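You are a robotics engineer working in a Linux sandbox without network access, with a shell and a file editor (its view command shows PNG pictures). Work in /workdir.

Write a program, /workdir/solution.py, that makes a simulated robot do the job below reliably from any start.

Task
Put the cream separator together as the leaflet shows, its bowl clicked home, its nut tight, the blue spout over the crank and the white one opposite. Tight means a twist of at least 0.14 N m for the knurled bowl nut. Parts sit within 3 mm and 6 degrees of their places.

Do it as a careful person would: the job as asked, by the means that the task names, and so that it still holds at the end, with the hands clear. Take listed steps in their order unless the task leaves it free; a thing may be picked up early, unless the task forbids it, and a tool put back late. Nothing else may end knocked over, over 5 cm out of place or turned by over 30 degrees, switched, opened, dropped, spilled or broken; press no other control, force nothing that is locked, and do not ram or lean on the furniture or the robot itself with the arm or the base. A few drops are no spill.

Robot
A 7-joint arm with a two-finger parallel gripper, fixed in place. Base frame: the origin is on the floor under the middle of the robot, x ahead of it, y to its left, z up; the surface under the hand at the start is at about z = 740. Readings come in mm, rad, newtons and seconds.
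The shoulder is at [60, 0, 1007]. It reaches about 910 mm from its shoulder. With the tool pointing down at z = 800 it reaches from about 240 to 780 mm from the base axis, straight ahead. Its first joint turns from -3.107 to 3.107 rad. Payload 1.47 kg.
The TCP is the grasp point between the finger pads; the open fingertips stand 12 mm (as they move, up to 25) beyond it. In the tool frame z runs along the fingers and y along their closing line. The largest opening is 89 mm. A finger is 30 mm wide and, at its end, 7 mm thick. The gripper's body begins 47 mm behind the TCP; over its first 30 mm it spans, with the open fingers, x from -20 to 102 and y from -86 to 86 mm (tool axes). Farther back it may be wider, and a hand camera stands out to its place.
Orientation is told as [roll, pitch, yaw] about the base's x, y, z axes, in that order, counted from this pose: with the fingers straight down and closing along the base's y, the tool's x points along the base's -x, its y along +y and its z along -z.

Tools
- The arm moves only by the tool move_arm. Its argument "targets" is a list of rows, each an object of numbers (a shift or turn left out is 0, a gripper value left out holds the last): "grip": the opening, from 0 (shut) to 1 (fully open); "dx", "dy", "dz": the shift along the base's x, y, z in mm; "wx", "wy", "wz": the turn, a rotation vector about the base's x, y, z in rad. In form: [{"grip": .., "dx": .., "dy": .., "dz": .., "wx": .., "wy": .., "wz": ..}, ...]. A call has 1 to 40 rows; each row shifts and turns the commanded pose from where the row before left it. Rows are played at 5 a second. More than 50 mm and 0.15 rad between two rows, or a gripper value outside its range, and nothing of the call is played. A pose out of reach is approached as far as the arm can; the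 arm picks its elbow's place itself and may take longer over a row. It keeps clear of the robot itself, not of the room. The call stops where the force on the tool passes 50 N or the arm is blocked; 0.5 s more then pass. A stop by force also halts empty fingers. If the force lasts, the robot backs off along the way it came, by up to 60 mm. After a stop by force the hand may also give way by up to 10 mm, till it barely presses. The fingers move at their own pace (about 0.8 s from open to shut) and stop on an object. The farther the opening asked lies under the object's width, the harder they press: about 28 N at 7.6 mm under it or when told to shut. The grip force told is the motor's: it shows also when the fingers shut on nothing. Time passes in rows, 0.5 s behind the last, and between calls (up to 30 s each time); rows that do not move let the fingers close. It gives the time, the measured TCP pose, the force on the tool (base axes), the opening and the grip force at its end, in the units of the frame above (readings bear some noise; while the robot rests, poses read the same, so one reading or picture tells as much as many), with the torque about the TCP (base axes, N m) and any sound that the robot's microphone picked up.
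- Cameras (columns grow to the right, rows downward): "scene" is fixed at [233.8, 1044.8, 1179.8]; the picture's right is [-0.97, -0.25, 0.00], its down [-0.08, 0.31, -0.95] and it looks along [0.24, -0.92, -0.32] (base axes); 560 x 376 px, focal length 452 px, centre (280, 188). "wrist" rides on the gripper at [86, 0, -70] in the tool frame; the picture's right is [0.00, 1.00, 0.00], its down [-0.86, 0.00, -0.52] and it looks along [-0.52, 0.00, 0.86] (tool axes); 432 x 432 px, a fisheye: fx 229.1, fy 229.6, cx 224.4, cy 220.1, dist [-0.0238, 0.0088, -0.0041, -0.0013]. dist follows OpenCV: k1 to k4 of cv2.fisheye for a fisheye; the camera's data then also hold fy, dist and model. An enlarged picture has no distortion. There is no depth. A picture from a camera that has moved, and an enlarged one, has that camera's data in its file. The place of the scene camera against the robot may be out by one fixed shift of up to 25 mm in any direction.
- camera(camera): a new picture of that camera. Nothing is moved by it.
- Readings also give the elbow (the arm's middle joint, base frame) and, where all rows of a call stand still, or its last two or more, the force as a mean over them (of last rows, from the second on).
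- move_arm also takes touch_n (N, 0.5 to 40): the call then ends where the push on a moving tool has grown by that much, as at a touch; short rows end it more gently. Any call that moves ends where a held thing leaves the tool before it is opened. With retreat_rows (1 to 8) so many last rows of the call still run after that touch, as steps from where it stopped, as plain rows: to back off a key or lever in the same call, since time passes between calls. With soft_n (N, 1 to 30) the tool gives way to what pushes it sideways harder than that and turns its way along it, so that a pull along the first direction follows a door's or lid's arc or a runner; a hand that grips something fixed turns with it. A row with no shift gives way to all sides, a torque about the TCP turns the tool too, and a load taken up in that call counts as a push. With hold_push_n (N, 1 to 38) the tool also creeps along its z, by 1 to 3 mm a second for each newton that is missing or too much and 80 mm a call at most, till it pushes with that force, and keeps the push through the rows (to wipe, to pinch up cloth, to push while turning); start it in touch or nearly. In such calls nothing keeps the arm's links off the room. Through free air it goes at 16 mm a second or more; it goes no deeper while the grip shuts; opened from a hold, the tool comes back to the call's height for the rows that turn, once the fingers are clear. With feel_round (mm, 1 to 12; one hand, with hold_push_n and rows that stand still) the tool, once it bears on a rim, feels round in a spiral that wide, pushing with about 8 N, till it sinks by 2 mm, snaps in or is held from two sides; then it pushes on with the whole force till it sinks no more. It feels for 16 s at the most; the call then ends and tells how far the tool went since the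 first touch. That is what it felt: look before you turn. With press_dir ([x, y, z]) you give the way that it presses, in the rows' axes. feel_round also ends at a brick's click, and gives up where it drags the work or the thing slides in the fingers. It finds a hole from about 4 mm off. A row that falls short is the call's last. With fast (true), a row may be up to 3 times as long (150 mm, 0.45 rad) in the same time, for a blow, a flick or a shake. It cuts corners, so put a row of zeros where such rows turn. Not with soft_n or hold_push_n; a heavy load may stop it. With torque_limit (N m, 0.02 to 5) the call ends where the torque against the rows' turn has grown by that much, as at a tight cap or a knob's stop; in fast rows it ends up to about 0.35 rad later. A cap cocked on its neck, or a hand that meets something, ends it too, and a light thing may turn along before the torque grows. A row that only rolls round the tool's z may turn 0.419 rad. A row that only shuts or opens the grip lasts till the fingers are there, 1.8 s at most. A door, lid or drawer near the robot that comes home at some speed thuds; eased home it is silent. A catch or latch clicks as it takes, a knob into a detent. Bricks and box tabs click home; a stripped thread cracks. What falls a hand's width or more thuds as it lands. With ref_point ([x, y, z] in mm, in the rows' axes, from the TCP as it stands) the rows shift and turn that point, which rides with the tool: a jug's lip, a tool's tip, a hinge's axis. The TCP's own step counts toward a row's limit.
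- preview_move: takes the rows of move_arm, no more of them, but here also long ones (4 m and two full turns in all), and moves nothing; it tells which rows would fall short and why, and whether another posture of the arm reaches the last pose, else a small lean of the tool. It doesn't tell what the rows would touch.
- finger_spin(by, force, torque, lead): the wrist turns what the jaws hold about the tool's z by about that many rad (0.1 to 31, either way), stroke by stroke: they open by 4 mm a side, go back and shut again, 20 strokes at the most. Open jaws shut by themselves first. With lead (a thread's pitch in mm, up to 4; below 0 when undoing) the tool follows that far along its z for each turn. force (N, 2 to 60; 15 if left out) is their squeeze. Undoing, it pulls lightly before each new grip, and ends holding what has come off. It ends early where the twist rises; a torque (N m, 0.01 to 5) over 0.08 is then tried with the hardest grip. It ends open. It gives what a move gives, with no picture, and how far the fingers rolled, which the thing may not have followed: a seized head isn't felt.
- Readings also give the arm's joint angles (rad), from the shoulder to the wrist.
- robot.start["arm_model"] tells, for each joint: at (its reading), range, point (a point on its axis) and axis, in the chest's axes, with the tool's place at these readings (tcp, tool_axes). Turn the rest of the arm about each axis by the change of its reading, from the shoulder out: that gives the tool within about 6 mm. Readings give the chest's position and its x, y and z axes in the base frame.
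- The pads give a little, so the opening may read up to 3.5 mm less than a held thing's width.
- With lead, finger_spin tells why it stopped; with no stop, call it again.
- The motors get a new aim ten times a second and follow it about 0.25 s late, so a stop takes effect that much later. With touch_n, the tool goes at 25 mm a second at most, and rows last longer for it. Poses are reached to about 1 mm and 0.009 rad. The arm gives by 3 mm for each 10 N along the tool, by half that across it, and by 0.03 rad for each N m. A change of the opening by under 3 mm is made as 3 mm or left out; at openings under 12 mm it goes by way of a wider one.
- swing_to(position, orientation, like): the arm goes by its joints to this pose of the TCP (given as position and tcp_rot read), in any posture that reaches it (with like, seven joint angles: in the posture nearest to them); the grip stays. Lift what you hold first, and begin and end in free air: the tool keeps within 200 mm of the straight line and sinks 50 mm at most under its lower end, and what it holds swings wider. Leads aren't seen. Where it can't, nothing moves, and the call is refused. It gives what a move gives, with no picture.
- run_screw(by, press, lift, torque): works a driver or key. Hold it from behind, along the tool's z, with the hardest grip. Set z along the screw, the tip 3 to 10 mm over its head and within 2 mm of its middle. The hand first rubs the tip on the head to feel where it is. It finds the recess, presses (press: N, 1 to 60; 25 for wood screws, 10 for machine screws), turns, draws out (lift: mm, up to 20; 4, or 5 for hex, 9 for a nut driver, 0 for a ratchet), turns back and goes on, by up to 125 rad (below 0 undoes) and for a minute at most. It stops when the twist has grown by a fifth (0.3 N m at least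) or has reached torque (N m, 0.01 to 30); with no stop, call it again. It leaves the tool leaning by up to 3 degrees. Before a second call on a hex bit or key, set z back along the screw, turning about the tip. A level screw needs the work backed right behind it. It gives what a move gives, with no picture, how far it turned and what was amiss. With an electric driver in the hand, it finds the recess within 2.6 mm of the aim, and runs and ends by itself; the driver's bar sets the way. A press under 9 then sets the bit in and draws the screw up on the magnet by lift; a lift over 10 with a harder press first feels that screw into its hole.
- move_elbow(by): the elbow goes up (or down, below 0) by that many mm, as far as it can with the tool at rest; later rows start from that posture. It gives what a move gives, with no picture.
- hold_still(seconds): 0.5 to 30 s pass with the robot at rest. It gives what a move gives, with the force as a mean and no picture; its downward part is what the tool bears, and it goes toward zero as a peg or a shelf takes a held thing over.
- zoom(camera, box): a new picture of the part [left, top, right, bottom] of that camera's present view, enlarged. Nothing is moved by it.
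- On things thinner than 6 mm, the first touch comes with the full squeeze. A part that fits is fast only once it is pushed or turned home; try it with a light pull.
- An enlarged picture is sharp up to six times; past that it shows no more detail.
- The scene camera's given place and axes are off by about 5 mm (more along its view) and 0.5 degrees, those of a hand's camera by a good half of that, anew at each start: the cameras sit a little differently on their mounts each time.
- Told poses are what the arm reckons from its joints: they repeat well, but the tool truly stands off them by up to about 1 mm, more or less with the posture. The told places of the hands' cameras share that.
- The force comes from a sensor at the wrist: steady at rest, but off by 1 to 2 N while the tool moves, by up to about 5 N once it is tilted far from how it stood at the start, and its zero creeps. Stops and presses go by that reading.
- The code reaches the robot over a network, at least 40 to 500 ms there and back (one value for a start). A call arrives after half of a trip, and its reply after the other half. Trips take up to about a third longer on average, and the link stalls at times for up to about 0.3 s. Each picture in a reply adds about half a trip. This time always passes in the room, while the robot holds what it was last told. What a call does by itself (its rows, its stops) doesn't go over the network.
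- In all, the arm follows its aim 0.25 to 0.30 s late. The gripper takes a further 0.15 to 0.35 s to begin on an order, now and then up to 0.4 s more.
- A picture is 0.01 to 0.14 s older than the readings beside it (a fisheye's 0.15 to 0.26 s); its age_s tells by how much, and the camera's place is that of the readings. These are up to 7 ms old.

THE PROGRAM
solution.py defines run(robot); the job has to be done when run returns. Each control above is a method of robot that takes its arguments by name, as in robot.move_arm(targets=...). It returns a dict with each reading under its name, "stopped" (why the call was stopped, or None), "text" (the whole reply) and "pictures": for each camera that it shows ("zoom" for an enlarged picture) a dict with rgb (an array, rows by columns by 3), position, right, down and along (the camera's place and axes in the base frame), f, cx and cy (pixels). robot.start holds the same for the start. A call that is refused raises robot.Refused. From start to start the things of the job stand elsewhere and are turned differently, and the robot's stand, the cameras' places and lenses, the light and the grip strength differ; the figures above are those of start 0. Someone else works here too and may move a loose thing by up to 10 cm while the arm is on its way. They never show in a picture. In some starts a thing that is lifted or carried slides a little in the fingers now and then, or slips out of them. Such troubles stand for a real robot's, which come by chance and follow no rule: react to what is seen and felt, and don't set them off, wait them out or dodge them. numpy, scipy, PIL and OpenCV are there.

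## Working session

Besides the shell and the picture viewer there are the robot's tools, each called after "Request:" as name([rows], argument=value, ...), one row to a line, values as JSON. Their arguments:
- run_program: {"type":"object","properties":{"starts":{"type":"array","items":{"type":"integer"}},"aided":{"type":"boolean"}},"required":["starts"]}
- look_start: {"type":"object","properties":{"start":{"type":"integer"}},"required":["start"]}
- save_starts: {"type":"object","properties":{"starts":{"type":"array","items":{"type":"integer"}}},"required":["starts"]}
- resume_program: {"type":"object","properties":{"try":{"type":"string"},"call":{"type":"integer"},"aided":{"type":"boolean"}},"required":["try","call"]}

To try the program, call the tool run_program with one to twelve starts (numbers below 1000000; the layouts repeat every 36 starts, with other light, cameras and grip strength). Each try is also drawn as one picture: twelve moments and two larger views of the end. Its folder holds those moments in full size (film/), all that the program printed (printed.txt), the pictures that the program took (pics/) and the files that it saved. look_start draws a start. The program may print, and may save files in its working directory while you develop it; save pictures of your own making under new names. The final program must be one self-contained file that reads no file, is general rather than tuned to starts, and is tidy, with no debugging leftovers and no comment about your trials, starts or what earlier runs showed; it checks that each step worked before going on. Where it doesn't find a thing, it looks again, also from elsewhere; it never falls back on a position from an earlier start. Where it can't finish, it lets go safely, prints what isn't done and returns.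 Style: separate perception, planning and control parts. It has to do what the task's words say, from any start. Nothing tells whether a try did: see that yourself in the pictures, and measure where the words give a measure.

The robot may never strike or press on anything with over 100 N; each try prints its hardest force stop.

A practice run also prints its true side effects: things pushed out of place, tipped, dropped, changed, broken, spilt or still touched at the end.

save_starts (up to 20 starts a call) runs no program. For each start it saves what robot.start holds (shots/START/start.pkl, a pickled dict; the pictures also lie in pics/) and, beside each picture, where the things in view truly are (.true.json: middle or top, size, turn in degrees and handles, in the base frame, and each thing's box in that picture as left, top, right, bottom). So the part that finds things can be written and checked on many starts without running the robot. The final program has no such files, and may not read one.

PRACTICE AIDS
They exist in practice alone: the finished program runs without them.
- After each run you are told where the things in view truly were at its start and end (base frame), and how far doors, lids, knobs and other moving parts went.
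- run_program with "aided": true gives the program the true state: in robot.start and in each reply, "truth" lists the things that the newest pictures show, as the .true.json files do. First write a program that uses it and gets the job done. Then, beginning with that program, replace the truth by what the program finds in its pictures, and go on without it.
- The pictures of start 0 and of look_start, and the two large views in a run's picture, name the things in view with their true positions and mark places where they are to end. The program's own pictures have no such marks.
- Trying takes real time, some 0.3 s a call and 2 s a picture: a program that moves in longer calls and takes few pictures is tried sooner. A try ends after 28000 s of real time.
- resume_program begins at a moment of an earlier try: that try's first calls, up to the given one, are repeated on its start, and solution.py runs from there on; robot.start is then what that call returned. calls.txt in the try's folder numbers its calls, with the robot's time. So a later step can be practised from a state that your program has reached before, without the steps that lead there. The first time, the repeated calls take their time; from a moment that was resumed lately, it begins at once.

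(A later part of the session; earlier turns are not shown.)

```bash
cd /workdir; cat dev/src/60_control.py dev/src/70_handling.py
```

```text
# ======================================================================== control: the arm and its camera

class Trouble(Exception):
    """A step that cannot be done."""


class Lost(Exception):
    """A part is not at the place where it was believed to be, or has left the fingers there."""

    def __init__(self, place):
        super().__init__("a part has gone astray")
        self.place = place


class Arm:
    """Moves the tool and keeps track of where it is told to be (aim) and where it is (pose)."""

    OPENING = 88.8

    def __init__(self, robot):
        self.robot, self.model = robot, ArmModel(robot.start)
        self.read(robot.start)
        self.aim = self.pose

    def read(self, reply):
        self.pose = Pose(reply["position"], Rotation.from_euler("xyz", reply["tcp_rot"]).as_matrix() @ TOOL_DOWN)
        self.gap, self.force = reply["finger_gap"], np.array(reply["ft_force"], float)
        self.reply, self.settled = reply, False
        return reply

    def swing(self, goal):
        """Goes to a pose through free air: by the joints, or else straight."""
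        joints = self.model.solve(goal)
        if joints is None:
            raise Trouble("a pose is out of reach")
        angles = Rotation.from_matrix(goal.R @ TOOL_DOWN).as_euler("xyz")
        try:
            self.read(self.robot.swing_to(position=goal.p.tolist(), orientation=angles.tolist(), like=joints.tolist()))
            self.aim = goal
        except self.robot.Refused:
            self.move(goal)
        if np.linalg.norm(self.pose.p - goal.p) > 8:
            self.aim = self.pose
            if not self.is_empty():
                raise Trouble("the arm was stopped on its way")

    def move(self, goal, step=40.0, gap=None, rest=0, **options):
        """Goes straight to a pose, in rows of this length; tells whether it got there without a stop."""
        shift, rotation = goal.p - self.aim.p, turn_vector(goal.R @ self.aim.R.T)
        count = int(np.clip(math.ceil(max(np.linalg.norm(shift) / step, np.linalg.norm(rotation) / 0.12)), 1, 40 - rest))
        row = dict(zip(("dx", "dy", "dz", "wx", "wy", "wz"), (np.r_[shift, rotation] / count).tolist()))
        if gap is not None:
            row["grip"] = float(np.clip(gap / self.OPENING, 0, 1))
        reply = self.read(self.robot.move_arm(targets=[row] * count + [{"dz": 0.0}] * rest, **options))
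        if not reply["stopped"]:
            self.aim = goal
        elif "row's line" in reply["stopped"]:
            share = np.clip((self.pose.p - self.aim.p) @ shift / max(shift @ shift, 1e-9), 0, 1)
            self.aim = Pose(self.aim.p + share * shift, turn(share * rotation) @ self.aim.R)
        else:
            self.aim = self.pose
        return not reply["stopped"]

    def shift(self, by, **options):
        return self.move(self.aim.shifted(by), **options)

    def set_gap(self, gap):
        self.move(self.aim, gap=gap, rest=1)

    def is_empty(self):
        """Whether the fingers have shut on nothing, or what they held has just left them."""
        return self.gap < 1.5 or "left the tool" in (self.reply.get("stopped") or "")

    def spin(self, by, torque):
        """Screws the nut on (or off, below 0); tells whether the twist rose to the torque."""
        reply = self.read(self.robot.finger_spin(by=by, force=15, torque=torque, lead=math.copysign(THREAD_PITCH, by)))
        self.aim = self.pose
        return "torque asked for" in (reply["stopped"] or "")


class Eye:
    """Takes enlarged pictures with the wrist camera."""

    def __init__(self, robot, arm):
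        self.robot, self.arm, self.rig = robot, arm, Rig()
        self.lens = robot.start["pictures"]["wrist"]
        self.size = np.array(np.shape(self.lens["rgb"])[1::-1])

    def zoom(self, middle, half):
        if not self.arm.settled:
            time.sleep(0.3)
            self.arm.settled = True
        middle = np.clip(middle, half, self.size - half)
        box = [int(round(v)) for v in (*(middle - half), *(middle + half))]
        data = self.robot.zoom(camera="wrist", box=box)["pictures"]["zoom"]
        return Picture(data, self.rig, self.arm.pose, self.arm.gap)

    def look_ahead(self):
        """A wide picture of what lies before the fingers."""
        return self.zoom(np.array([self.lens["cx"], self.lens["cy"] - 25]), np.array([110, 110]))

    def look_at(self, points, margin):
        """A picture that shows these points and so many mm round them, as far as they lie before the camera."""
        lens, local = self.lens, (self.arm.pose @ MOUNT).inverse().apply(points)
        angle = np.arctan2(np.linalg.norm(local[:, :2], axis=1), local[:, 2])[:, None]
        bent = angle * (1 + sum(k * angle ** (2 * n + 2) for n, k in enumerate(lens["dist"])))
        spots = bent * unit(local[:, :2]) * [lens["f"], lens["fy"]]
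        border = lens["f"] * margin / np.linalg.norm(local.mean(0))
        low, high = np.maximum(spots.min(0) - border, [-160, -160]), np.minimum(spots.max(0) + border, [160, 75])
        return self.zoom([lens["cx"], lens["cy"]] + (low + high) / 2, np.maximum((high - low) / 2, 36))


# ======================================================================== control: handling one part

NUDGES = [np.zeros(3)] * 2 + [1.1 * level(k * 2.4) for k in range(6)]


class Handler:
    """Finds, takes, carries and sets down single parts. What it holds is kept in the tool's frame."""

    def __init__(self, arm, eye, scene):
        self.arm, self.eye, self.scene, self.model = arm, eye, scene, arm.model
        self.held = self.grasp = None

    # ---- going about

    def check_hold(self):
        if self.held and self.arm.is_empty():
            self.held = None
            raise Lost(self.arm.pose.p)

    def move(self, goal, **options):
        arrived = self.arm.move(goal, **options)
        self.check_hold()
        return arrived

    def shift(self, by, **options):
        return self.move(self.arm.aim.shifted(by), **options)

    def load(self, gap):
        """Points over the hand and what it holds."""
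        points = hand_points(gap)
        return np.vstack([points, self.held.pose.apply(model_of(self.held.kind).skin())]) if self.held else points

    def travel(self, goal, gap=None):
        """Goes up, swings over and comes down to a pose."""
        arm, load = self.arm, self.load(max(self.arm.gap, gap or 0))
        route = plan_route(self.model, arm.aim, goal, load, self.scene.top() + 35, self.scene.obstacles())
        if route is None:
            raise Trouble("the arm finds no way to a place")
        for k, pose in enumerate(route + [goal]):
            if k == 2:
                arm.swing(pose)
                self.check_hold()
                if gap is not None and abs(gap - arm.gap) > 1.5:
                    arm.set_gap(gap)
            elif np.linalg.norm(pose.p - arm.aim.p) > 0.5 and not self.move(pose):
                raise Trouble("the arm was stopped on its way")

    # ---- looking

    def picture_of(self, thing, margin):
        return self.eye.look_at(thing.pose.apply(model_of(thing.kind).skin()), margin)

    def look_for(self, kind, place=None):
        """Looks for the parts that are missing: from over a place first, then over the whole table, twice."""
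        scene = self.scene
        rounds = ([] if place is None else [views_of(self.model, place)]) + [SECOND_OVERVIEW, OVERVIEW]
        for views in rounds:
            pictures = []
            for view in views:
                self.travel(view_pose(self.model, view, scene.top() + 75), Arm.OPENING)
                pictures.append(self.eye.look_ahead())
            scene.update(pictures)
            if not scene.missing()[kind]:
                break
        if not scene.next_of(kind):
            raise Trouble(f"the {kind} is not to be seen")

    def find(self, kind):
        if not self.scene.next_of(kind):
            self.look_for(kind)
        return self.scene.next_of(kind)

    def see(self, thing):
        """Looks at a loose part from where the hand is and notes where it lies."""
        picture = self.picture_of(thing, 14)
        seen = locate(thing, [picture])
        self.scene.forget(thing)
        if not is_clear(seen):
            raise Lost(thing.pose.p)
        self.scene.loose.append(seen)
        return seen, picture

    def see_on_machine(self, kind, seat):
        """Looks for a part on the machine from where the hand is and, unless it is home, from two more sides."""
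        pictures = [self.picture_of(Thing(kind, seat, 0), 15)]
        seen = locate_on_machine(kind, seat, pictures)
        if not (is_clear(seen) and is_home(seen, seat)):
            height = max(self.scene.top(), seat.p[2] + SHAPES[kind].height) + 75
            for side in (-1.0, 1.0):
                self.travel(Pose([*seat.p[:2], height], tool_axes(self.model.outward(seat.p) + side)), Arm.OPENING)
                pictures.append(self.picture_of(Thing(kind, seat, 0), 25))
            seen = locate_on_machine(kind, seat, pictures[1:])
        return seen if is_clear(seen) and seen.pose.p[2] > seat.p[2] - 2 else None

    def see_held(self):
        """Notes how the part lies in the fingers; gives its pose in the base frame."""
        picture = self.picture_of(self.held._replace(pose=self.arm.pose @ self.held.pose), 12)
        seen = locate_held(self.held, picture)
        if not is_clear(seen):
            self.shift(UP * 5)
            raise Trouble(f"the {self.held.kind} is not to be made out in the fingers")
        self.held = seen
        return picture.tool @ seen.pose

    # ---- taking

    def hover_over(self, thing, grasps, usable=lambda held: True):
        """Chooses a grasp and goes over the thing with it; gives the thing as seen from there, and the picture."""
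        obstacles = self.scene.obstacles(but=thing)
        self.grasp = plan_grasp(self.model, thing, grasps, obstacles, usable)
        if self.grasp is None:
            raise Trouble(f"the hand cannot get at the {thing.kind}")
        self.travel(self.grasp.hover(thing), self.grasp.opening)
        return self.see(thing)

    def reach_round(self, thing):
        """Comes down by touch till the open fingers stand round the thing; gives it as seen from there."""
        goal, hover = self.grasp.pose(thing), self.grasp.hover(thing)
        self.move(self.grasp.hover(thing, 12))
        self.move(goal, step=5, touch_n=4)
        try:
            seen, _ = self.see(thing)
            if np.linalg.norm(self.arm.pose.p - goal.p) > 2.5 or apart(middle_of(seen), middle_of(thing)) > 2:
                raise Lost(thing.pose.p)
        except Lost:
            self.move(hover)
            raise
        return seen

    def shut_on(self, thing):
        self.arm.set_gap(0)
        self.scene.forget(thing)
        if abs(self.arm.gap - self.grasp.grip.width) > 4:
            self.arm.set_gap(self.grasp.opening)
            self.move(self.grasp.hover(thing))
            raise Lost(thing.pose.p)
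        self.held = Thing(thing.kind, self.arm.pose.inverse() @ thing.pose, 1.0)

    def pick_up(self, thing, grasps):
        """Takes a part in a way that lets it be mounted, and lifts it."""
        seat = self.scene.seat(thing.kind)
        thing, _ = self.hover_over(thing, grasps, lambda held: can_mount(self.model, held, seat))
        self.shut_on(self.reach_round(thing))
        if not self.shift(UP * 25, step=5, touch_n=15):
            raise Trouble(f"the {thing.kind} is stuck")
        on_machine = apart(thing.pose.p, seat.p) < 60
        self.shift(UP * max(35, on_machine * (self.scene.top() - 10 - thing.pose.p[2])))
        self.see_held()

    # ---- setting down

    def foot(self):
        return (self.arm.pose @ self.held.pose).p[2]

    def sink_to(self, height, step, touch=3):
        """Lowers the part till its foot is at a height or it touches."""
        return self.shift(UP * (height - (self.arm.aim @ self.held.pose).p[2]), step=step, touch_n=touch)

    def line_up(self, target, tolerance):
        """Brings the part to a pose by sight."""
        for _ in range(3):
            pose = self.see_held()
            R = target.R if self.held.kind in MARKED else turn_onto(pose.axis, target.axis) @ pose.R
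            if apart(pose.p, target.p) < tolerance and np.linalg.norm(turn_vector(R @ pose.R.T)) < 0.03 * tolerance:
                break
            self.move(Pose(target.p, R) @ pose.inverse() @ self.arm.aim)

    def bring_over(self, target, height):
        """Carries the part over the machine and down to where its foot is at this height over its target."""
        def at(z):
            return Pose([*target.p[:2], z], target.R)

        clear = max(self.scene.top() + 15, height)
        self.travel(at(clear) @ self.held.pose.inverse())
        if clear > height + 10:
            self.line_up(at(clear), 1.2)
        if clear > height:
            self.sink_to(height, 5)
        self.line_up(at(height), 0.45)

    def lower_onto(self, seat):
        """Lowers the part onto its seat. Where it catches on the way, it is lifted and tried a little aside."""
        ready = TABLE_Z + SEATS[self.held.kind].entry + 7
        target = mounted_pose(self.model, self.held, seat)
        self.bring_over(target, ready)
        for nudge in NUDGES[1:] + [None]:
            under = self.foot() - self.arm.pose.apply(hand_points(self.arm.gap))[:, 2].min()
            stop = seat.p[2] + max(-2.5, under - 0.5)
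            if self.sink_to(stop + 12, 4) if ready > stop + 20 else True:
                self.sink_to(stop, 2)
            if self.foot() < max(stop, seat.p[2]) + 2.5:
                return
            self.shift(UP * (ready - self.foot()), step=10)
            if nudge is not None:
                self.line_up(Pose([*(target.p + nudge)[:2], ready], target.R), 0.45)
        raise Trouble(f"the {self.held.kind} does not go onto its seat")

    def release(self):
        """Opens the fingers a little and draws them off the part."""
        grip, part = self.grasp.grip, self.arm.pose @ self.held.pose
        rise = SHAPES[self.held.kind].height - grip.tips + 50
        self.held = None
        self.arm.set_gap(grip.width + 0.7 * grip.spare)
        self.shift(way_out(self.arm.pose, part) * rise)

    def put_aside(self):
        """Sets the held part down on a free spot of the table."""
        kind, scene = self.held.kind, self.scene
        self.shift(UP * max(5.0, min(scene.top() + 15 - self.foot(), 120)), step=5, touch_n=12)
        spot = plan_free_spot(self.model, scene.ground, SHAPES[kind].radius + 10, scene.obstacles(), scene.machine.p)
        target = upright_in_hand(self.model, self.held, spot)
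        self.travel(target.shifted(UP * 25) @ self.held.pose.inverse())
        self.sink_to(TABLE_Z - 3, 3)
        self.release()
        scene.loose.append(Thing(kind, target, 1.0))
```

```bash
cd /workdir; cat dev/src/80_job.py; cat dev/wrap.py dev/full.py dev/build.py dev/lib.py dev/show.py dev/tr.sh dev/replay.py
```

```text
# ======================================================================== control: the job

ATTEMPTS = 7
NUT_TORQUE = 0.25


class Job:
    def __init__(self, robot):
        self.arm = Arm(robot)
        self.model, self.eye = self.arm.model, Eye(robot, self.arm)
        self.scene = self.hand = None

    def do(self):
        self.get_ready()
        for kind in ORDER:
            self.mount(kind)

    # ---- getting to know the table

    def look_over(self, views):
        pictures = []
        for view in views:
            self.arm.swing(view_pose(self.model, view))
            pictures.append(self.eye.look_ahead())
            learn_wood(pictures[-1])
        return pictures

    def calibrate_on(self, body):
        """Looks at the machine from all round; that tells how the camera sits and where the spindle is."""
        top, pictures = body.pose.apply([0, 0, 130]), []
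        rim = body.pose.apply(SHAPES["body"].skin())
        for k, angle in enumerate(np.linspace(-2.6, 2.6, 6)):
            self.arm.swing(Pose(top + UP * (120, 70)[k % 2], tool_axes(self.model.outward(top) + angle)))
            pictures.append(self.eye.look_at(rim[rim[:, 2] > TABLE_Z + 110], 12))
        self.arm.shift(UP * 110)
        pose, share = calibrate(self.eye.rig, SHAPES["body"], body.pose, pictures)
        return Thing("body", pose, share)

    def get_ready(self):
        """Finds the machine, calibrates the camera on it, then finds the parts."""
        pictures = []
        for views in (OVERVIEW, SECOND_OVERVIEW):
            pictures += self.look_over(views)
            found = survey(pictures, Ground(pictures), Counter(["body"]))
            body = self.calibrate_on(found[0]) if found else None
            if body and is_clear(body):
                break
        else:
            raise Trouble("the separator's body is not to be seen")
        for picture in pictures:
            picture.place()
        self.scene = Scene(with_turn(body, pictures), pictures)
        if self.scene.missing():
            self.scene = Scene(self.scene.body, pictures + self.look_over(SECOND_OVERVIEW))
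        self.hand = Handler(self.arm, self.eye, self.scene)

    # ---- mounting a part

    def mount(self, kind):
        """Puts the next part of a kind in its place, beginning anew as often as it goes astray."""
        fasten = {"base": self.click_base, "nut": self.tighten_nut}.get(kind)
        seat = self.scene.seat(kind)
        rest = seat.shifted(UP * SEATS[kind].proud)
        for _ in range(ATTEMPTS):
            try:
                thing = self.hand.find(kind)
                if not lies_between(thing, seat, rest):
                    self.set_on(thing, rest)
                    thing = self.note_on_machine(kind, rest)
                if fasten and lies_between(thing, seat, rest):
                    fastened = fasten(thing)
                    thing = self.note_on_machine(kind, seat)
                    if not fastened:
                        continue
                if is_home(thing, seat):
                    self.scene.forget(thing)
                    self.scene.mounted.append(thing)
                    return
            except Lost as lost:
                self.recover(kind, rest, lost)
        raise Trouble(f"the {kind} could not be put in its place")

    def note_on_machine(self, kind, seat):
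        thing = self.hand.see_on_machine(kind, seat)
        if thing is None:
            raise Lost(seat.p)
        self.scene.loose.append(thing)
        return thing

    def recover(self, kind, seat, lost):
        """Finds a part again; one that fell near the machine may have come to rest on it."""
        if apart(lost.place, seat.p) < 130:
            self.hand.shift(UP * 50)
            thing = self.hand.see_on_machine(kind, seat)
            if thing:
                self.scene.loose.append(thing)
                return
        self.hand.look_for(kind, lost.place)

    def set_on(self, thing, seat):
        hand = self.hand
        if thing.kind == "ring":
            self.pick_up_ring(thing)
            self.lay_ring(seat)
        else:
            hand.pick_up(thing, grasps_round(GRIPS[thing.kind], self.model.outward(thing.pose.p)))
            hand.lower_onto(seat)
        hand.release()

    # ---- the ring

    def tip_ring(self, ring):
        """The stand leaves no room for a finger inside the ring. So the ring is raised at one side, between two
        ribs, and pushed across till it leans on the stand. Gives the ring as it lies then."""
        hand = self.hand
        ring, picture = hand.hover_over(ring, grasps_round(RING_SPAN, self.model.outward(ring.pose.p), [0]))
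        between = rib_bearing(ring, picture) + math.pi / 4
        ring, _ = hand.hover_over(ring, [Grasp(RING_SPAN, between + k * math.pi / 2, 0, 0) for k in range(4)])
        ring = hand.reach_round(ring)
        self.arm.set_gap(RING_SPAN.width - 4)
        across = self.arm.aim.R[:, 1]
        hinge = Pose(ring.pose.p - 26 * across)
        self.arm.move(hinge.turned(turn(np.cross(across, UP) * 0.14)) @ hinge.inverse() @ self.arm.aim)
        self.arm.shift(-11 * across, step=4)
        self.arm.set_gap(80)
        self.arm.shift(UP * 40)
        seen = locate_tipped_ring(ring, [hand.picture_of(ring, 30)])
        self.scene.forget(ring)
        if not is_clear(seen):
            raise Lost(ring.pose.p)
        self.scene.loose.append(seen)
        return seen

    def pick_up_ring(self, ring):
        """Pinches the ring by its wall, where that stands highest."""
        for _ in range(3):
            if ring.pose.tilt < 0.15:
                ring = self.tip_ring(ring)
        high = bearing(-ring.pose.axis)
        self.hand.pick_up(ring, [Grasp(GRIPS["ring"], high - side * math.pi / 2, 0, side) for side in (-1, 1)])

    def lay_ring(self, seat):
        """Hooks the ring's far side over the bowl's shoulder first, then draws the near side across."""
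        hand = self.hand
        flat = upright_in_hand(self.model, hand.held, seat.p)
        far = unit((flat.p - (flat @ hand.held.pose.inverse()).p) * [1, 1, 0])
        hand.bring_over(flat.turned(turn(np.cross(UP, far) * 0.09)).shifted(1.5 * far), seat.p[2] + 14)
        hand.sink_to(seat.p[2] + 4.2, 2, touch=2)
        hand.shift(-1.8 * far, touch_n=2)

    # ---- the two parts that are made fast

    def reach_round_upright(self, thing):
        """Brings the upright fingers round a part that sits on the spindle's axis."""
        hand, centred = self.hand, thing._replace(pose=Pose([*self.scene.machine.p[:2], thing.pose.p[2]]))
        hand.grasp = Grasp(GRIPS[thing.kind], self.model.outward(centred.pose.p), 0, 0)
        hand.travel(hand.grasp.hover(centred), hand.grasp.opening)
        self.scene.forget(thing)
        hand.move(hand.grasp.hover(centred, 12))
        if not hand.move(hand.grasp.pose(centred), step=5, touch_n=4):
            hand.move(hand.grasp.hover(centred))
            raise Lost(centred.pose.p)
        return centred

    def click_base(self, base):
        """Pushes the bowl's base down its spindle; tells whether it then holds against a light pull."""
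        hand, outward = self.hand, level(self.model.outward(base.pose.p))
        hand.shut_on(self.reach_round_upright(base))
        for force in (33, 40):
            if hand.shift(-40 * UP - 4 * outward, step=2, touch_n=force):
                hand.move(self.arm.pose)
            fast = not hand.shift(UP * 10, step=1, touch_n=6)
            if fast:
                break
            hand.shift(-UP * 14, step=2, touch_n=4)
        hand.release()
        return fast

    def tighten_nut(self, nut):
        """Runs the nut down its thread; tells whether its twist rose to the torque that makes it tight."""
        self.reach_round_upright(nut)
        tight = any(self.arm.spin(25, NUT_TORQUE) for _ in range(4))
        self.arm.shift(UP * 60)
        return tight

    # ---- ending

    def stand_clear(self):
        """Sets down what is held and takes the hand away from the work."""
        if self.hand.held:
            self.hand.put_aside()
        self.hand.travel(view_pose(self.model, (0.0, 400, 1150, 0.0), self.scene.top() + 110))

    def left_undone(self):
        return ORDER[len(self.scene.mounted) if self.scene else 0:]


def run(robot):
    job = Job(robot)
    try:
        job.do()
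    except (Trouble, Lost, robot.Refused) as trouble:
        print(f"Stopped: {trouble}. Not in place: {', '.join(job.left_undone())}.")
    else:
        print("The separator is put together.")
    if job.hand:
        try:
            job.stand_clear()
        except (Trouble, Lost, robot.Refused) as trouble:
            print(f"The hand could not be taken clear: {trouble}.")


# ---------------------------------------------------------------- dev wrapper
import pickle, base64, zlib, traceback
np.set_printoptions(precision=2, suppress=True, linewidth=200)
LOG = []
TRACE = []
_print = print
def print(*a):
    TRACE.append(' '.join(str(v) for v in a))
TAG = ['']
class Traced:
    def __init__(s, robot, n0=0):
        s._r = robot; s.start = robot.start; s.Refused = robot.Refused; s.n = n0
    def __getattr__(s, name):
        f = getattr(s._r, name)
        def call(**kw):
            s.n += 1
            r = f(**kw)
            if name in ('zoom', 'camera'):
                return r
            if 'position' in r:
                o = {k: (np.round(v, 2).tolist() if not isinstance(v, bool) else v) for k, v in kw.items() if k not in ('targets', 'like', 'position', 'orientation')}
                if 'targets' in kw:
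                    d = np.sum([[t.get(k, 0) for k in ('dx', 'dy', 'dz')] for t in kw['targets']], 0); o['d'] = np.round(d, 1).tolist()
                    if 'grip' in kw['targets'][0]: o['g'] = round(kw['targets'][0]['grip'] * 88.8, 1)
                extra = [l for l in r['text'].split('\n') if not any(l.startswith(k) for k in ('time', 'position', 'tcp_rot', 'ft_force', 'torque:', 'finger_gap', 'grasp_force', 'joint', 'elbow', 'chest'))]
                print(' #%d' % s.n, name[:5], o, 't%.0f' % r['time'], r['position'], 'F', r['ft_force'], 'T', r['torque'], 'gap', r['finger_gap'], r['grasp_force'], ' | '.join(extra).replace("the force on the tool changed by as much as was asked; the commanded pose now lies on the row's line, as far along as the tool got", 'TOUCH')[:400])
            return r
        return call
_zoom = Eye.zoom
def _logged(self, middle, half):
    p = _zoom(self, middle, half)
    LOG.append(dict(n=self.robot.n, tag=TAG[0], jpg=cv2.imencode('.jpg', p.rgb, [cv2.IMWRITE_JPEG_QUALITY, 97, cv2.IMWRITE_JPEG_SAMPLING_FACTOR, cv2.IMWRITE_JPEG_SAMPLING_FACTOR_444])[1], f=p.f, centre=p.centre, told=(p.told.p, p.told.R), tool=(self.arm.pose.p, self.arm.pose.R), gap=p.gap))
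    p.entry = LOG[-1]
    print(' #%d picture %d' % (self.robot.n, len(LOG) - 1))
    return p
Eye.zoom = _logged
def desc(p): return '%s tilt %.1f yaw %.1f' % (p.p, math.degrees(p.tilt), math.degrees(bearing(p.R[:, 0])))
def _note(pics, kind, pose, share, was):
    for p in pics:
        if hasattr(p, 'entry'): p.entry['items'] = [(('M' if kind in MARKED else 'S', kind), pose.p, pose.R, share, was.p, was.R)]
_locate, _lheld, _lmach, _lring, _rib, _survey, _plan_grasp, _calibrate = locate, locate_held, locate_on_machine, locate_tipped_ring, rib_bearing, survey, plan_grasp, calibrate
def locate(thing, pictures):
    r = _locate(thing, pictures); _note(pictures, r.kind, r.pose, r.score, thing.pose)
    print('SEE', r.kind, desc(r.pose), 'moved', r.pose.p - thing.pose.p, 'share %.2f' % r.score); return r
def locate_tipped_ring(thing, pictures):
    r = _lring(thing, pictures); _note(pictures, r.kind, r.pose, r.score, thing.pose)
    print('TIPPED', desc(r.pose), 'moved', r.pose.p - thing.pose.p, 'share %.2f' % r.score); return r
def locate_held(held, picture):
    r = _lheld(held, picture); _note([picture], r.kind, picture.tool @ r.pose, r.score, picture.tool @ held.pose)
    d, w = r.pose.p - held.pose.p, turn_vector(r.pose.R @ held.pose.R.T) * 57.3
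    print('! SLID' if (np.linalg.norm(d) > 2.5 or np.linalg.norm(w) > 3) else 'HELD', r.kind, 'd', d, 'w', w, 'share %.2f' % r.score, 'world', desc(picture.tool @ r.pose)); return r
def locate_on_machine(kind, seat, pictures):
    r = _lmach(kind, seat, pictures); _note(pictures, kind, r.pose, r.score, seat)
    print('ON' if is_home(r, seat) and is_clear(r) else '! OFF', kind, desc(seat.inverse() @ r.pose), 'share %.2f' % r.score); return r
def rib_bearing(ring, picture):
    r = _rib(ring, picture); print('RIB %.0f' % math.degrees(r)); return r
def survey(pictures, ground, wanted, known=()):
    r = _survey(pictures, ground, wanted, known)
    print('SURVEY', dict(wanted), '->', '; '.join('%s %s t%.0f %.2f' % (t.kind, np.round(t.pose.p - [0, 0, 740]).astype(int), math.degrees(t.pose.tilt), t.score) for t in r)); return r
def plan_grasp(model, thing, *a):
    r = _plan_grasp(model, thing, *a); print('GRASP', thing.kind, r and 'heading %.2f (out %.2f) tip %.2f side %d' % (r.heading, model.outward(thing.pose.p), r.tip, r.side)); return r
def calibrate(rig, *a):
    r = _calibrate(rig, *a); print('CALIBRATED', r[0].p, '%.2f' % r[1], rig.seat.p, turn_vector(rig.seat.R) * 1000); return r
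_recover = Job.recover
def _rec(self, kind, seat, lost):
    print('! LOST', kind, lost.place, [f.name for f in traceback.extract_tb(lost.__traceback__)][1:], 'call', self.arm.robot.n); return _recover(self, kind, seat, lost)
Job.recover = _rec
def full(job, stop=None):
    if job.scene is None:
        job.get_ready(); checkpoint(job, 'ready')
        if job.scene.missing(): print('! missing', dict(job.scene.missing()))
    for k, kind in list(enumerate(ORDER))[len(job.scene.mounted):stop]:
        TAG[0] = kind; print('=====', k, kind); job.mount(kind); checkpoint(job, str(k))
    if stop is None: job.stand_clear()
    print('! done')
def freeze(o):
    if isinstance(o, Pose): return ('Pose', o.p, o.R)
    if isinstance(o, Thing): return ('Thing', [freeze(v) for v in o])
    if isinstance(o, (Block, Ground, Rig, Scene)): return ('Obj', type(o).__name__, {k: freeze(v) for k, v in o.__dict__.items() if k != 'places'})
    if o is STAND: return ('STAND',)
    if isinstance(o, list): return ('list', [freeze(v) for v in o])
    if isinstance(o, tuple): return ('tuple', [freeze(v) for v in o])
    return ('raw', o)
def thaw(t):
    if t[0] == 'Pose': return Pose(t[1], t[2])
    if t[0] == 'Thing': return Thing(*[thaw(v) for v in t[1]])
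    if t[0] == 'Obj':
        o = object.__new__(globals()[t[1]]); o.__dict__.update({k: thaw(v) for k, v in t[2].items()})
        if t[1] == 'Ground':
            x, y = np.meshgrid(*(o.CORNER[k] + o.STEP * np.arange(n) for k, n in enumerate((290, 500)))); o.places = np.dstack([x, y, np.full(x.shape, TABLE_Z)])
        return o
    if t[0] == 'STAND': return STAND
    if t[0] == 'list': return [thaw(v) for v in t[1]]
    if t[0] == 'tuple': return tuple(thaw(v) for v in t[1])
    return t[1]
STATES = {}
def checkpoint(job, name):
    job.arm.read(job.arm.robot.hold_still(seconds=0.5))
    st = {k: freeze(v) for k, v in job.__dict__.items() if k not in ('arm', 'eye', 'model', 'hand')}
    STATES[name] = zlib.compress(pickle.dumps(dict(job=st, rig=freeze(job.eye.rig), aim=freeze(job.arm.aim), n=job.arm.robot.n, start0=START0)))
    print('== checkpoint', name, 'call', job.arm.robot.n)
def make_job(robot):
    global START0
    if RESUME is None:
        w = robot.start['pictures']['wrist']
        START0 = {'arm_model': robot.start['arm_model'], 'chest position': robot.start['chest position'], 'pictures': {'wrist': {**{k: w[k] for k in ('f', 'fy', 'cx', 'cy', 'dist')}, 'rgb': np.zeros((432, 432, 3), np.uint8)}}}
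        return Job(Traced(robot))
    st = pickle.loads(zlib.decompress(base64.b64decode(RESUME))); START0 = st['start0']
    t = Traced(robot, st['n']); t.start = {**robot.start, **START0}
    job = Job(t)
    job.__dict__.update({k: thaw(v) for k, v in st['job'].items()}); job.eye.rig = thaw(st['rig']); job.arm.aim = thaw(st['aim'])
    job.hand = Handler(job.arm, job.eye, job.scene)
    return job
def run(robot):
    job = make_job(robot)
    try:
        experiment(job)
    except Exception:
        print(traceback.format_exc()); print('! FAILED', TAG[0], traceback.format_exc().strip().split('\n')[-1], 'call', job.arm.robot.n)
    open('trace.txt', 'w').write('\n'.join(TRACE) + '\n')
    _print('\n'.join(l[:200] for l in TRACE if l.startswith('!')))
    pickle.dump(dict(log=LOG, states=STATES, rig=freeze(job.eye.rig)), open('log.pkl', 'wb'))
def experiment(job): full(job)
"""build.py final | build.py dev exp.py [run checkpoint]"""
import sys,glob,pickle,base64,zlib
src=''.join(open(f).read() for f in sorted(glob.glob('/workdir/dev/src/*.py')))
if sys.argv[1]=='dev':
    res=None
    if len(sys.argv)>3:
        z=pickle.load(open(f'/workdir/runs/{sys.argv[3]}/log.pkl','rb'))['states'][sys.argv[4]]
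        res=base64.b64encode(z).decode(); print('resume at call',pickle.loads(zlib.decompress(z))['n'])
    src+=open('/workdir/dev/wrap.py').read()+f'\nRESUME={res!r}\n'+open(sys.argv[2]).read()
compile(src,'solution.py','exec')
open('/workdir/solution.py','w').write(src)
import glob,pickle,json,time
for _f in sorted(glob.glob('/workdir/dev/src/[0-8]*.py')): exec(compile(open(_f).read(),_f,'exec'))
from PIL import Image
np.set_printoptions(precision=2,suppress=True,linewidth=200)
def tile(ims,out='/tmp/m.png',cols=4,sc=1):
    ims=[cv2.resize(i,None,fx=sc,fy=sc,interpolation=cv2.INTER_AREA) for i in ims] if sc!=1 else ims
    H=max(i.shape[0] for i in ims);W=max(i.shape[1] for i in ims)
    M=np.zeros((H*((len(ims)+cols-1)//cols),W*cols,3),np.uint8)
    for k,i in enumerate(ims): M[k//cols*H:k//cols*H+i.shape[0],k%cols*W:k%cols*W+i.shape[1]]=i
    Image.fromarray(M).save(out)
def draw(pic,items,text=''):
    im=pic.rgb.copy()
    for k,(shape,pose) in enumerate(items):
        P,T=edge_model(shape,pose,pic,2.5)
        for (u,v) in pic.project(P[pic.shows(P)]): cv2.circle(im,(int(u*16),int(v*16)),12,[(0,255,0),(255,0,255),(0,255,255)][k%3],-1,cv2.LINE_AA,4)
    cv2.putText(im,text,(4,16),cv2.FONT_HERSHEY_SIMPLEX,0.5,(255,255,0),1,cv2.LINE_AA)
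    return im
def loadlog(run,tag=None):
    log=pickle.load(open(f'/workdir/runs/{run}/log.pkl','rb')); rig=Rig()
    pics=[Picture(l['pic'],rig,Pose(l['p'],l['R']),l['gap']) for l in log]
    for p,l in zip(pics,log): p.place(); p.tag=l['tag']
    return rig,pics
def truth(s):
    T={}
    for f in glob.glob(f'/workdir/shots/{s%36}/pics/*.true.json'):
        for t in json.load(open(f))['things']: T[(t['name'],tuple(t['centre']))]=t
    nm={'bowl ring':'ring','disc carrier':'carrier','separator disc':'disc','bowl hood':'hood','skim milk spout':'white spout','cream spout':'blue spout','float chamber':'chamber','milk float':'float','milk tank':'tank'}
    out=[]
    for t in T.values():
        c=np.array(t['centre']); n=nm.get(t['name'],t['name'])
        if 'spout' in n: c=c+34.5*level(math.radians(t['yaw']))*(1 if n[0]=='w' else -1)
        out.append((n,c,t))
    return out

def loadrun(run,prior=None):
    D=pickle.load(open(glob.glob(f'/workdir/runs/{run}*/log.pkl')[0],'rb')); rig=Rig(); pics=[]
    for l in D['log']:
        R=l['told'][1]
        d=dict(rgb=cv2.imdecode(l['jpg'],1),f=l['f'],cx=l['centre'][0]+.5,cy=l['centre'][1]+.5,position=l['told'][0],right=R[:,0],down=R[:,1],along=R[:,2])
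        p=Picture(d,rig,Pose(*l['tool']),l['gap']); p.tag=l['tag']; p.n=l['n']; p.items=l.get('items',[]); pics.append(p)
    r=D['rig'][2]; rig.seat=Pose(*r['seat'][1:]); rig.woods=[v[1] for v in r['woods'][1]]; rig.offset=r['offset'][1]
    for p in pics: p.place()
    return rig,pics
"""show.py run first last [cols] [scale]: pictures of a run with their last fit drawn"""
exec(open('/workdir/dev/lib.py').read())
import sys
rig,pics=loadrun(sys.argv[1])
idx=[int(v) for v in sys.argv[2].split(',')] if ',' in sys.argv[2] else range(*[int(v) for v in sys.argv[2].split(':')])
ims=[]
for i in idx:
    if i>=len(pics): break
    p=pics[i]; it=[((MARKED if n[0]=='M' else SHAPES)[n[1]],Pose(a,b)) for n,a,b,*_ in p.items]
    ims.append(draw(p,it,'%d %s '%(i,p.tag)+' '.join('%s %.2f'%(t[0][1],t[3]) for t in p.items)))
tile(ims,'/tmp/m.png',int(sys.argv[3]) if len(sys.argv)>3 else 4,float(sys.argv[4]) if len(sys.argv)>4 else 1)
#!/bin/bash
# tr.sh run section [width]: compact trace of a section (regex on the ===== line)
cat /workdir/runs/$1*/trace.txt | awk -v pat="$2" 'BEGIN{on=(pat=="start")} /^=====/{on=($0 ~ pat)} on' | sed -e "s/ mean force: \[[^]]*\]//" -e "s/ T \[[^]]*\]//" -e "s/'//g" -e 's/move_ //' -e 's/ tilt 0.0 yaw 0.0//' -e 's/stopped in row [0-9]*: //' | awk '/picture [0-9]+$/{printf "p%s ",$3; next}{print}' | cut -c1-${3:-200}
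"""replay.py run [kind]: re-fit the in-hand pictures of a run with the present code"""
exec(open('/workdir/dev/lib.py').read())
import sys,re
rig,pics=loadrun(sys.argv[1]); tr=open(glob.glob(f'/workdir/runs/{sys.argv[1]}*/trace.txt')[0]).read().split('\n')
held=None
for a,b in zip(tr,tr[1:]):
    m=re.search(r'picture (\d+)$',a)
    if not m: continue
    i=int(m[1]); p=pics[i]
    if not (b.startswith('HELD') or b.startswith('! SLID')): held=None; continue
    it=p.items[0]; kind=it[0][1]
    if len(sys.argv)>2 and not re.search(sys.argv[2],kind): continue
    if held is None: held=Thing(kind,p.tool.inverse()@Pose(it[4],it[5]),1.0); print()
    t=time.time(); held=locate_held(held,p); old=p.tool.inverse()@Pose(it[1],it[2])
    print(i,kind,held.pose.p,held.pose.axis[:2]*57.3,'%.2f'%held.score,'| old',old.p,old.axis[:2]*57.3,'%.2f'%it[3],'%.1fs'%(time.time()-t))
```

```bash
cd /workdir; dev/tr.sh 036_start2 '1 ring' 230 | head -70; ls runs | tail -8; ls runs/036_start2
```

```text
===== 1 ring
GRASP ring heading 0.87 (out 0.62) tip 0.00 side 0
 #74 swing {} t128 [432.4, 265.6, 995.3] F [-0.1, -0.1, 0.0] gap 32.8 0.0 
 #75 {d: [0.0, 0.0, 0.0], g: 84.0} t131 [431.8, 266.2, 995.3] F [-0.1, -0.2, 0.1] gap 83.5 0.2
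 #76 {d: [0.0, 0.0, -167.1]} t132 [431.7, 265.8, 828.5] F [0.1, -0.1, -0.6] gap 84.1 0.0 
p25 SEE ring [431.56 266.21 752.  ] moved [-0.44  0.21  0.  ] share 0.93
RIB 40
GRASP ring heading 1.48 (out 0.62) tip 0.00 side 0
 #78 {d: [0.0, 0.0, 167.1]} t135 [431.4, 265.5, 995.8] F [0.1, 0.1, -0.1] gap 83.5 0.0 
 #79 swing {} t137 [431.6, 265.9, 995.7] F [0.0, -0.1, 0.1] gap 84.1 0.0 
 #80 {d: [0.0, 0.0, -167.1]} t138 [431.7, 265.9, 828.9] F [-0.3, 0.0, 0.2] gap 83.5 0.1 
p26 SEE ring [431.55 266.42 752.  ] moved [-0.02  0.22  0.  ] share 0.92
 #82 {d: [-0.0, 0.2, -43.0]} t140 [431.3, 266.5, 785.4] F [0.0, 0.0, 0.1] gap 83.5 0.0 
 #83 {touch_n: 4, d: [0.0, 0.0, -18.0]} t142 [431.2, 266.1, 767.2] F [-0.1, 0.0, 0.0] gap 83.5 0.1 
p27 SEE ring [431.48 266.32 752.  ] moved [-0.07 -0.11  0.  ] share 0.86
 #85 {d: [0.0, 0.0, 0.0], g: 66.0} t144 [431.2, 266.1, 767.6] F [0.0, 0.0, 0.1] gap 69.9 10.0
 #86 {d: [-2.4, 0.2, 3.5]} t145 [429.0, 266.4, 771.4] F [-0.6, -0.3, 0.1] gap 69.6 8.3 
 #87 {d: [-11.0, 1.0, 0.0]} t147 [418.5, 267.8, 770.7] F [-0.5, 0.2, 0.2] gap 69.3 7.0 
 #88 {d: [0.0, 0.0, 0.0], g: 80.0} t148 [418.5, 267.7, 770.7] F [-0.6, 0.2, 0.5] gap 80.3 0.0
 #89 {d: [0.0, 0.0, 40.0]} t149 [417.9, 267.5, 811.2] F [-0.6, 0.3, 0.3] gap 80.3 0.0 
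p28 TIPPED [422.15 267.06 750.34] tilt 16.3 yaw -0.6 moved [-9.34  0.75 -1.66] share 0.94
GRASP ring heading 1.50 (out 0.64) tip 0.00 side -1
 #91 {d: [0.0, 0.0, 192.4]} t152 [417.9, 267.9, 1003.2] F [-0.7, 0.3, 0.5] gap 80.3 0.0 
 #92 swing {} t153 [464.7, 264.4, 1004.8] F [0.8, -0.5, 0.1] gap 80.3 0.0 
 #93 {d: [0.0, 0.0, 0.0], g: 17.5} t156 [464.5, 264.3, 1004.5] F [0.8, -0.4, 0.0] gap 17.1 0.0
 #94 {d: [0.0, 0.0, -164.5]} t157 [465.0, 264.3, 840.4] F [1.3, 0.2, 0.3] gap 17.1 0.0 
p29 SEE ring [421.76 266.94 749.96] tilt 16.4 yaw -0.6 moved [-0.38 -0.12 -0.38] share 0.96
 #96 {d: [-7.5, 0.3, -42.7]} t159 [457.0, 264.8, 796.8] F [0.8, -0.2, 0.2] gap 17.1 0.0 
 #97 {touch_n: 4, d: [-3.0, 0.2, -18.3]} t161 [453.8, 264.7, 778.6] F [0.8, -0.5, -0.1] gap 17.1 0.1 
p30 SEE ring [422.1  266.81 750.36] tilt 16.4 yaw -0.6 moved [ 0.33 -0.12  0.39] share 0.96
 #99 {d: [0.0, 0.0, 0.0], g: 0.0} t163 [454.7, 264.9, 780.2] F [1.5, -0.6, 2.5] gap 8.7 27.6
 #100 {touch_n: 15, d: [0.0, 0.0, 25.0]} t165 [453.7, 264.7, 804.1] F [0.7, -0.7, -0.2] gap 8.7 27.8 
 #101 {d: [0.0, 0.0, 35.0]} t166 [452.7, 264.6, 838.3] F [0.8, -0.6, 0.2] gap 8.7 27.6 
p31 ! SLID ring d [-0.66 -0.4  -0.77] w [ 4.46  2.79 -0.45] share 0.56 world [420.28 266.45 809.76] tilt 12.0 yaw -1.2
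 #103 {d: [0.0, 0.0, 178.7]} t168 [453.6, 264.2, 1017.8] F [0.8, -0.3, 0.1] gap 8.7 27.6 
 #104 swing {} t171 [582.7, -33.8, 1009.8] F [0.2, -0.1, -0.1] gap 8.7 27.6 
 #105 {d: [0.0, 0.0, -23.1]} t173 [582.4, -35.8, 986.2] F [0.4, -0.2, 0.2] gap 8.7 27.5 
p32 HELD ring d [ 0.   -0.1   0.11] w [ 0.12  0.06 -0.02] share 0.61 world [580.5    0.65 961.29] tilt 4.9 yaw -86.8
 #107 {touch_n: 3, d: [0.0, 0.0, -74.3]} t177 [582.8, -35.0, 911.3] F [0.2, -0.2, 0.0] gap 8.7 27.7 
p33 HELD ring d [-0.06  0.1  -0.11] w [-0.11 -0.12  0.04] share 0.57 world [580.58   1.24 886.66] tilt 5.0 yaw -86.8
 #109 {touch_n: 2, d: [0.0, 0.0, -9.9]} t180 [582.5, -34.9, 901.6] F [0.4, -0.3, 0.0] gap 8.7 27.6 
 #110 {touch_n: 2, d: [0.1, -1.8, 0.0]} t181 [583.0, -37.4, 901.6] F [0.3, -0.1, 0.0] gap 8.7 27.8 
 #111 {d: [0.0, 0.0, 0.0], g: 14.8} t182 [583.0, -37.1, 901.6] F [0.2, 0.0, 0.0] gap 14.5 0.0
 #112 {d: [-0.5, -15.8, 54.3]} t183 [581.8, -53.2, 955.0] F [0.5, -0.1, -0.3] gap 14.5 0.0 
p34 ! OFF ring [0.51 1.44 2.71] tilt 4.5 yaw -0.0 share 0.81
 #114 {d: [0.0, 0.0, 51.5]} t186 [582.2, -53.2, 1006.9] F [0.6, -0.2, -0.4] gap 14.5 0.0 
 #115 swing {} t188 [580.8, -0.1, 1022.2] F [0.4, -0.4, 0.0] gap 14.5 0.0 
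 #116 {d: [0.0, 0.0, 0.0], g: 88.8} t190 [580.8, -0.4, 1021.7] F [0.0, -0.1, 0.0] gap 88.7 0.0
p35  #118 swing {} t194 [580.8, -0.1, 1021.9] F [-0.1, 0.1, 0.1] gap 88.7 0.0 
p36 ! OFF ring [0.47 1.38 2.71] tilt 4.6 yaw -0.0 share 0.82
GRASP ring heading -0.25 (out -0.00) tip 0.00 side 0
 #120 swing {} t197 [588.1, -2.0, 994.6] F [0.3, 0.0, 0.0] gap 88.7 0.1 
 #121 {d: [0.0, 0.0, 0.0], g: 84.0} t199 [588.0, -1.8, 994.6] F [0.4, -0.2, -0.1] gap 84.1 0.0
 #122 {d: [0.0, 0.0, -42.9]} t200 [588.2, -2.3, 952.8] F [0.5, -0.4, 0.3] gap 84.1 0.1 
p37 SEE ring [581.7   -1.16 875.88] tilt 4.6 yaw -90.3 moved [-0.06 -0.18 -0.03] share 0.78
RIB 86
GRASP ring heading 5.43 (out -0.00) tip 0.00 side 0
 #124 {d: [0.0, 0.0, 44.7]} t202 [587.7, -2.4, 997.1] F [0.5, -0.4, 0.1] gap 84.1 0.0 
 #125 swing {} t204 [587.9, -3.1, 997.9] F [0.3, -0.4, 0.0] gap 84.1 0.1 
 #126 {d: [0.0, 0.0, -46.4]} t205 [587.7, -2.8, 952.9] F [0.3, -0.3, 0.5] gap 84.1 0.1 
p38 SEE ring [581.7   -1.22 876.04] tilt 4.5 yaw -90.3 moved [ 0.   -0.06  0.16] share 0.80
 #128 {d: [-3.2, 1.1, -42.7]} t207 [584.5, -1.3, 909.2] F [0.6, -0.1, -0.1] gap 84.1 0.0 
 #129 {touch_n: 4, d: [-1.4, 0.5, -17.9]} t208 [583.5, -2.3, 899.1] F [0.0, -0.1, 1.0] gap 84.1 0.1 TOUCH
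p39 SEE ring [581.96  -1.13 875.94] tilt 4.5 yaw -90.3 moved [ 0.26  0.09 -0.1 ] share 0.83
 #131 {d: [4.0, -1.3, 53.1]} t210 [587.9, -3.1, 951.6] F [0.5, -0.3, -0.2] gap 83.5 0.1 
! LOST ring [581.7   -1.22 876.04] [set_on, pick_up_ring, tip_ring, reach_round] call 131
 #132 {d: [0.0, 0.0, 50.0]} t212 [587.9, -3.3, 1002.4] F [0.4, -0.2, 0.2] gap 84.1 0.0 
p40 ! OFF ring [0.71 1.41 2.7 ] tilt 4.4 yaw -0.1 share 0.77
 #134 swing {} t214 [580.3, -1.1, 1020.9] F [-0.3, 0.0, -0.1] gap 84.1 0.1 
 #135 {d: [0.0, 0.0, 0.0], g: 88.8} t215 [580.4, -0.9, 1021.1] F [0.1, 0.2, -0.1] gap 88.7 0.0
031_start0
032_start0
033_start0
034_start0
035_start0
036_start1
036_start2
036_start3
calls.txt
film
film.png
log.pkl
pics
printed.txt
solution.py
trace.txt
```

View /workdir/start0/pics/000_scene.png

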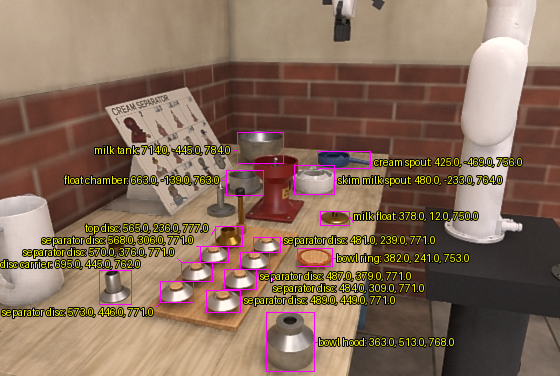

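```bash
cd /workdir; ls runs/036_start3/pics | wc -l; ls runs/036_start3/pics | head -8; head -20 runs/036_start3/calls.txt | cut -c1-200; ls -l --time-style=full-iso runs/036_start3/pics | awk '{print $7, $9}' | sed -n '2p;10p;30p;60p;100p;200p;250p'; grep -c . runs/036_start3/calls.txt
```

```text
292
000_scene.json
000_scene.png
000_wrist.json
000_wrist.png
002_zoom.json
002_zoom.png
005_zoom.json
005_zoom.png
1 3.6 s swing_to
2 4.2 s zoom
3 6.1 s swing_to
4 6.7 s zoom
5 9.3 s swing_to
6 9.9 s zoom
7 11.6 s swing_to
8 12.2 s zoom
9 13.9 s swing_to
10 14.5 s zoom
11 17.1 s swing_to
12 17.7 s zoom
13 20.1 s swing_to
14 20.6 s zoom
15 23.0 s swing_to
16 23.6 s zoom
17 25.4 s swing_to
18 25.9 s zoom
19 27.7 s swing_to
20 28.3 s zoom
00:00:00.000000000 000_scene.json
00:00:00.000000000 007_zoom.json
00:00:00.000000000 032_zoom.json
00:00:00.000000000 104_zoom.json
00:00:00.000000000 193_zoom.json
00:00:00.000000000 400_zoom.json
00:00:00.000000000 503_zoom.json
508
```

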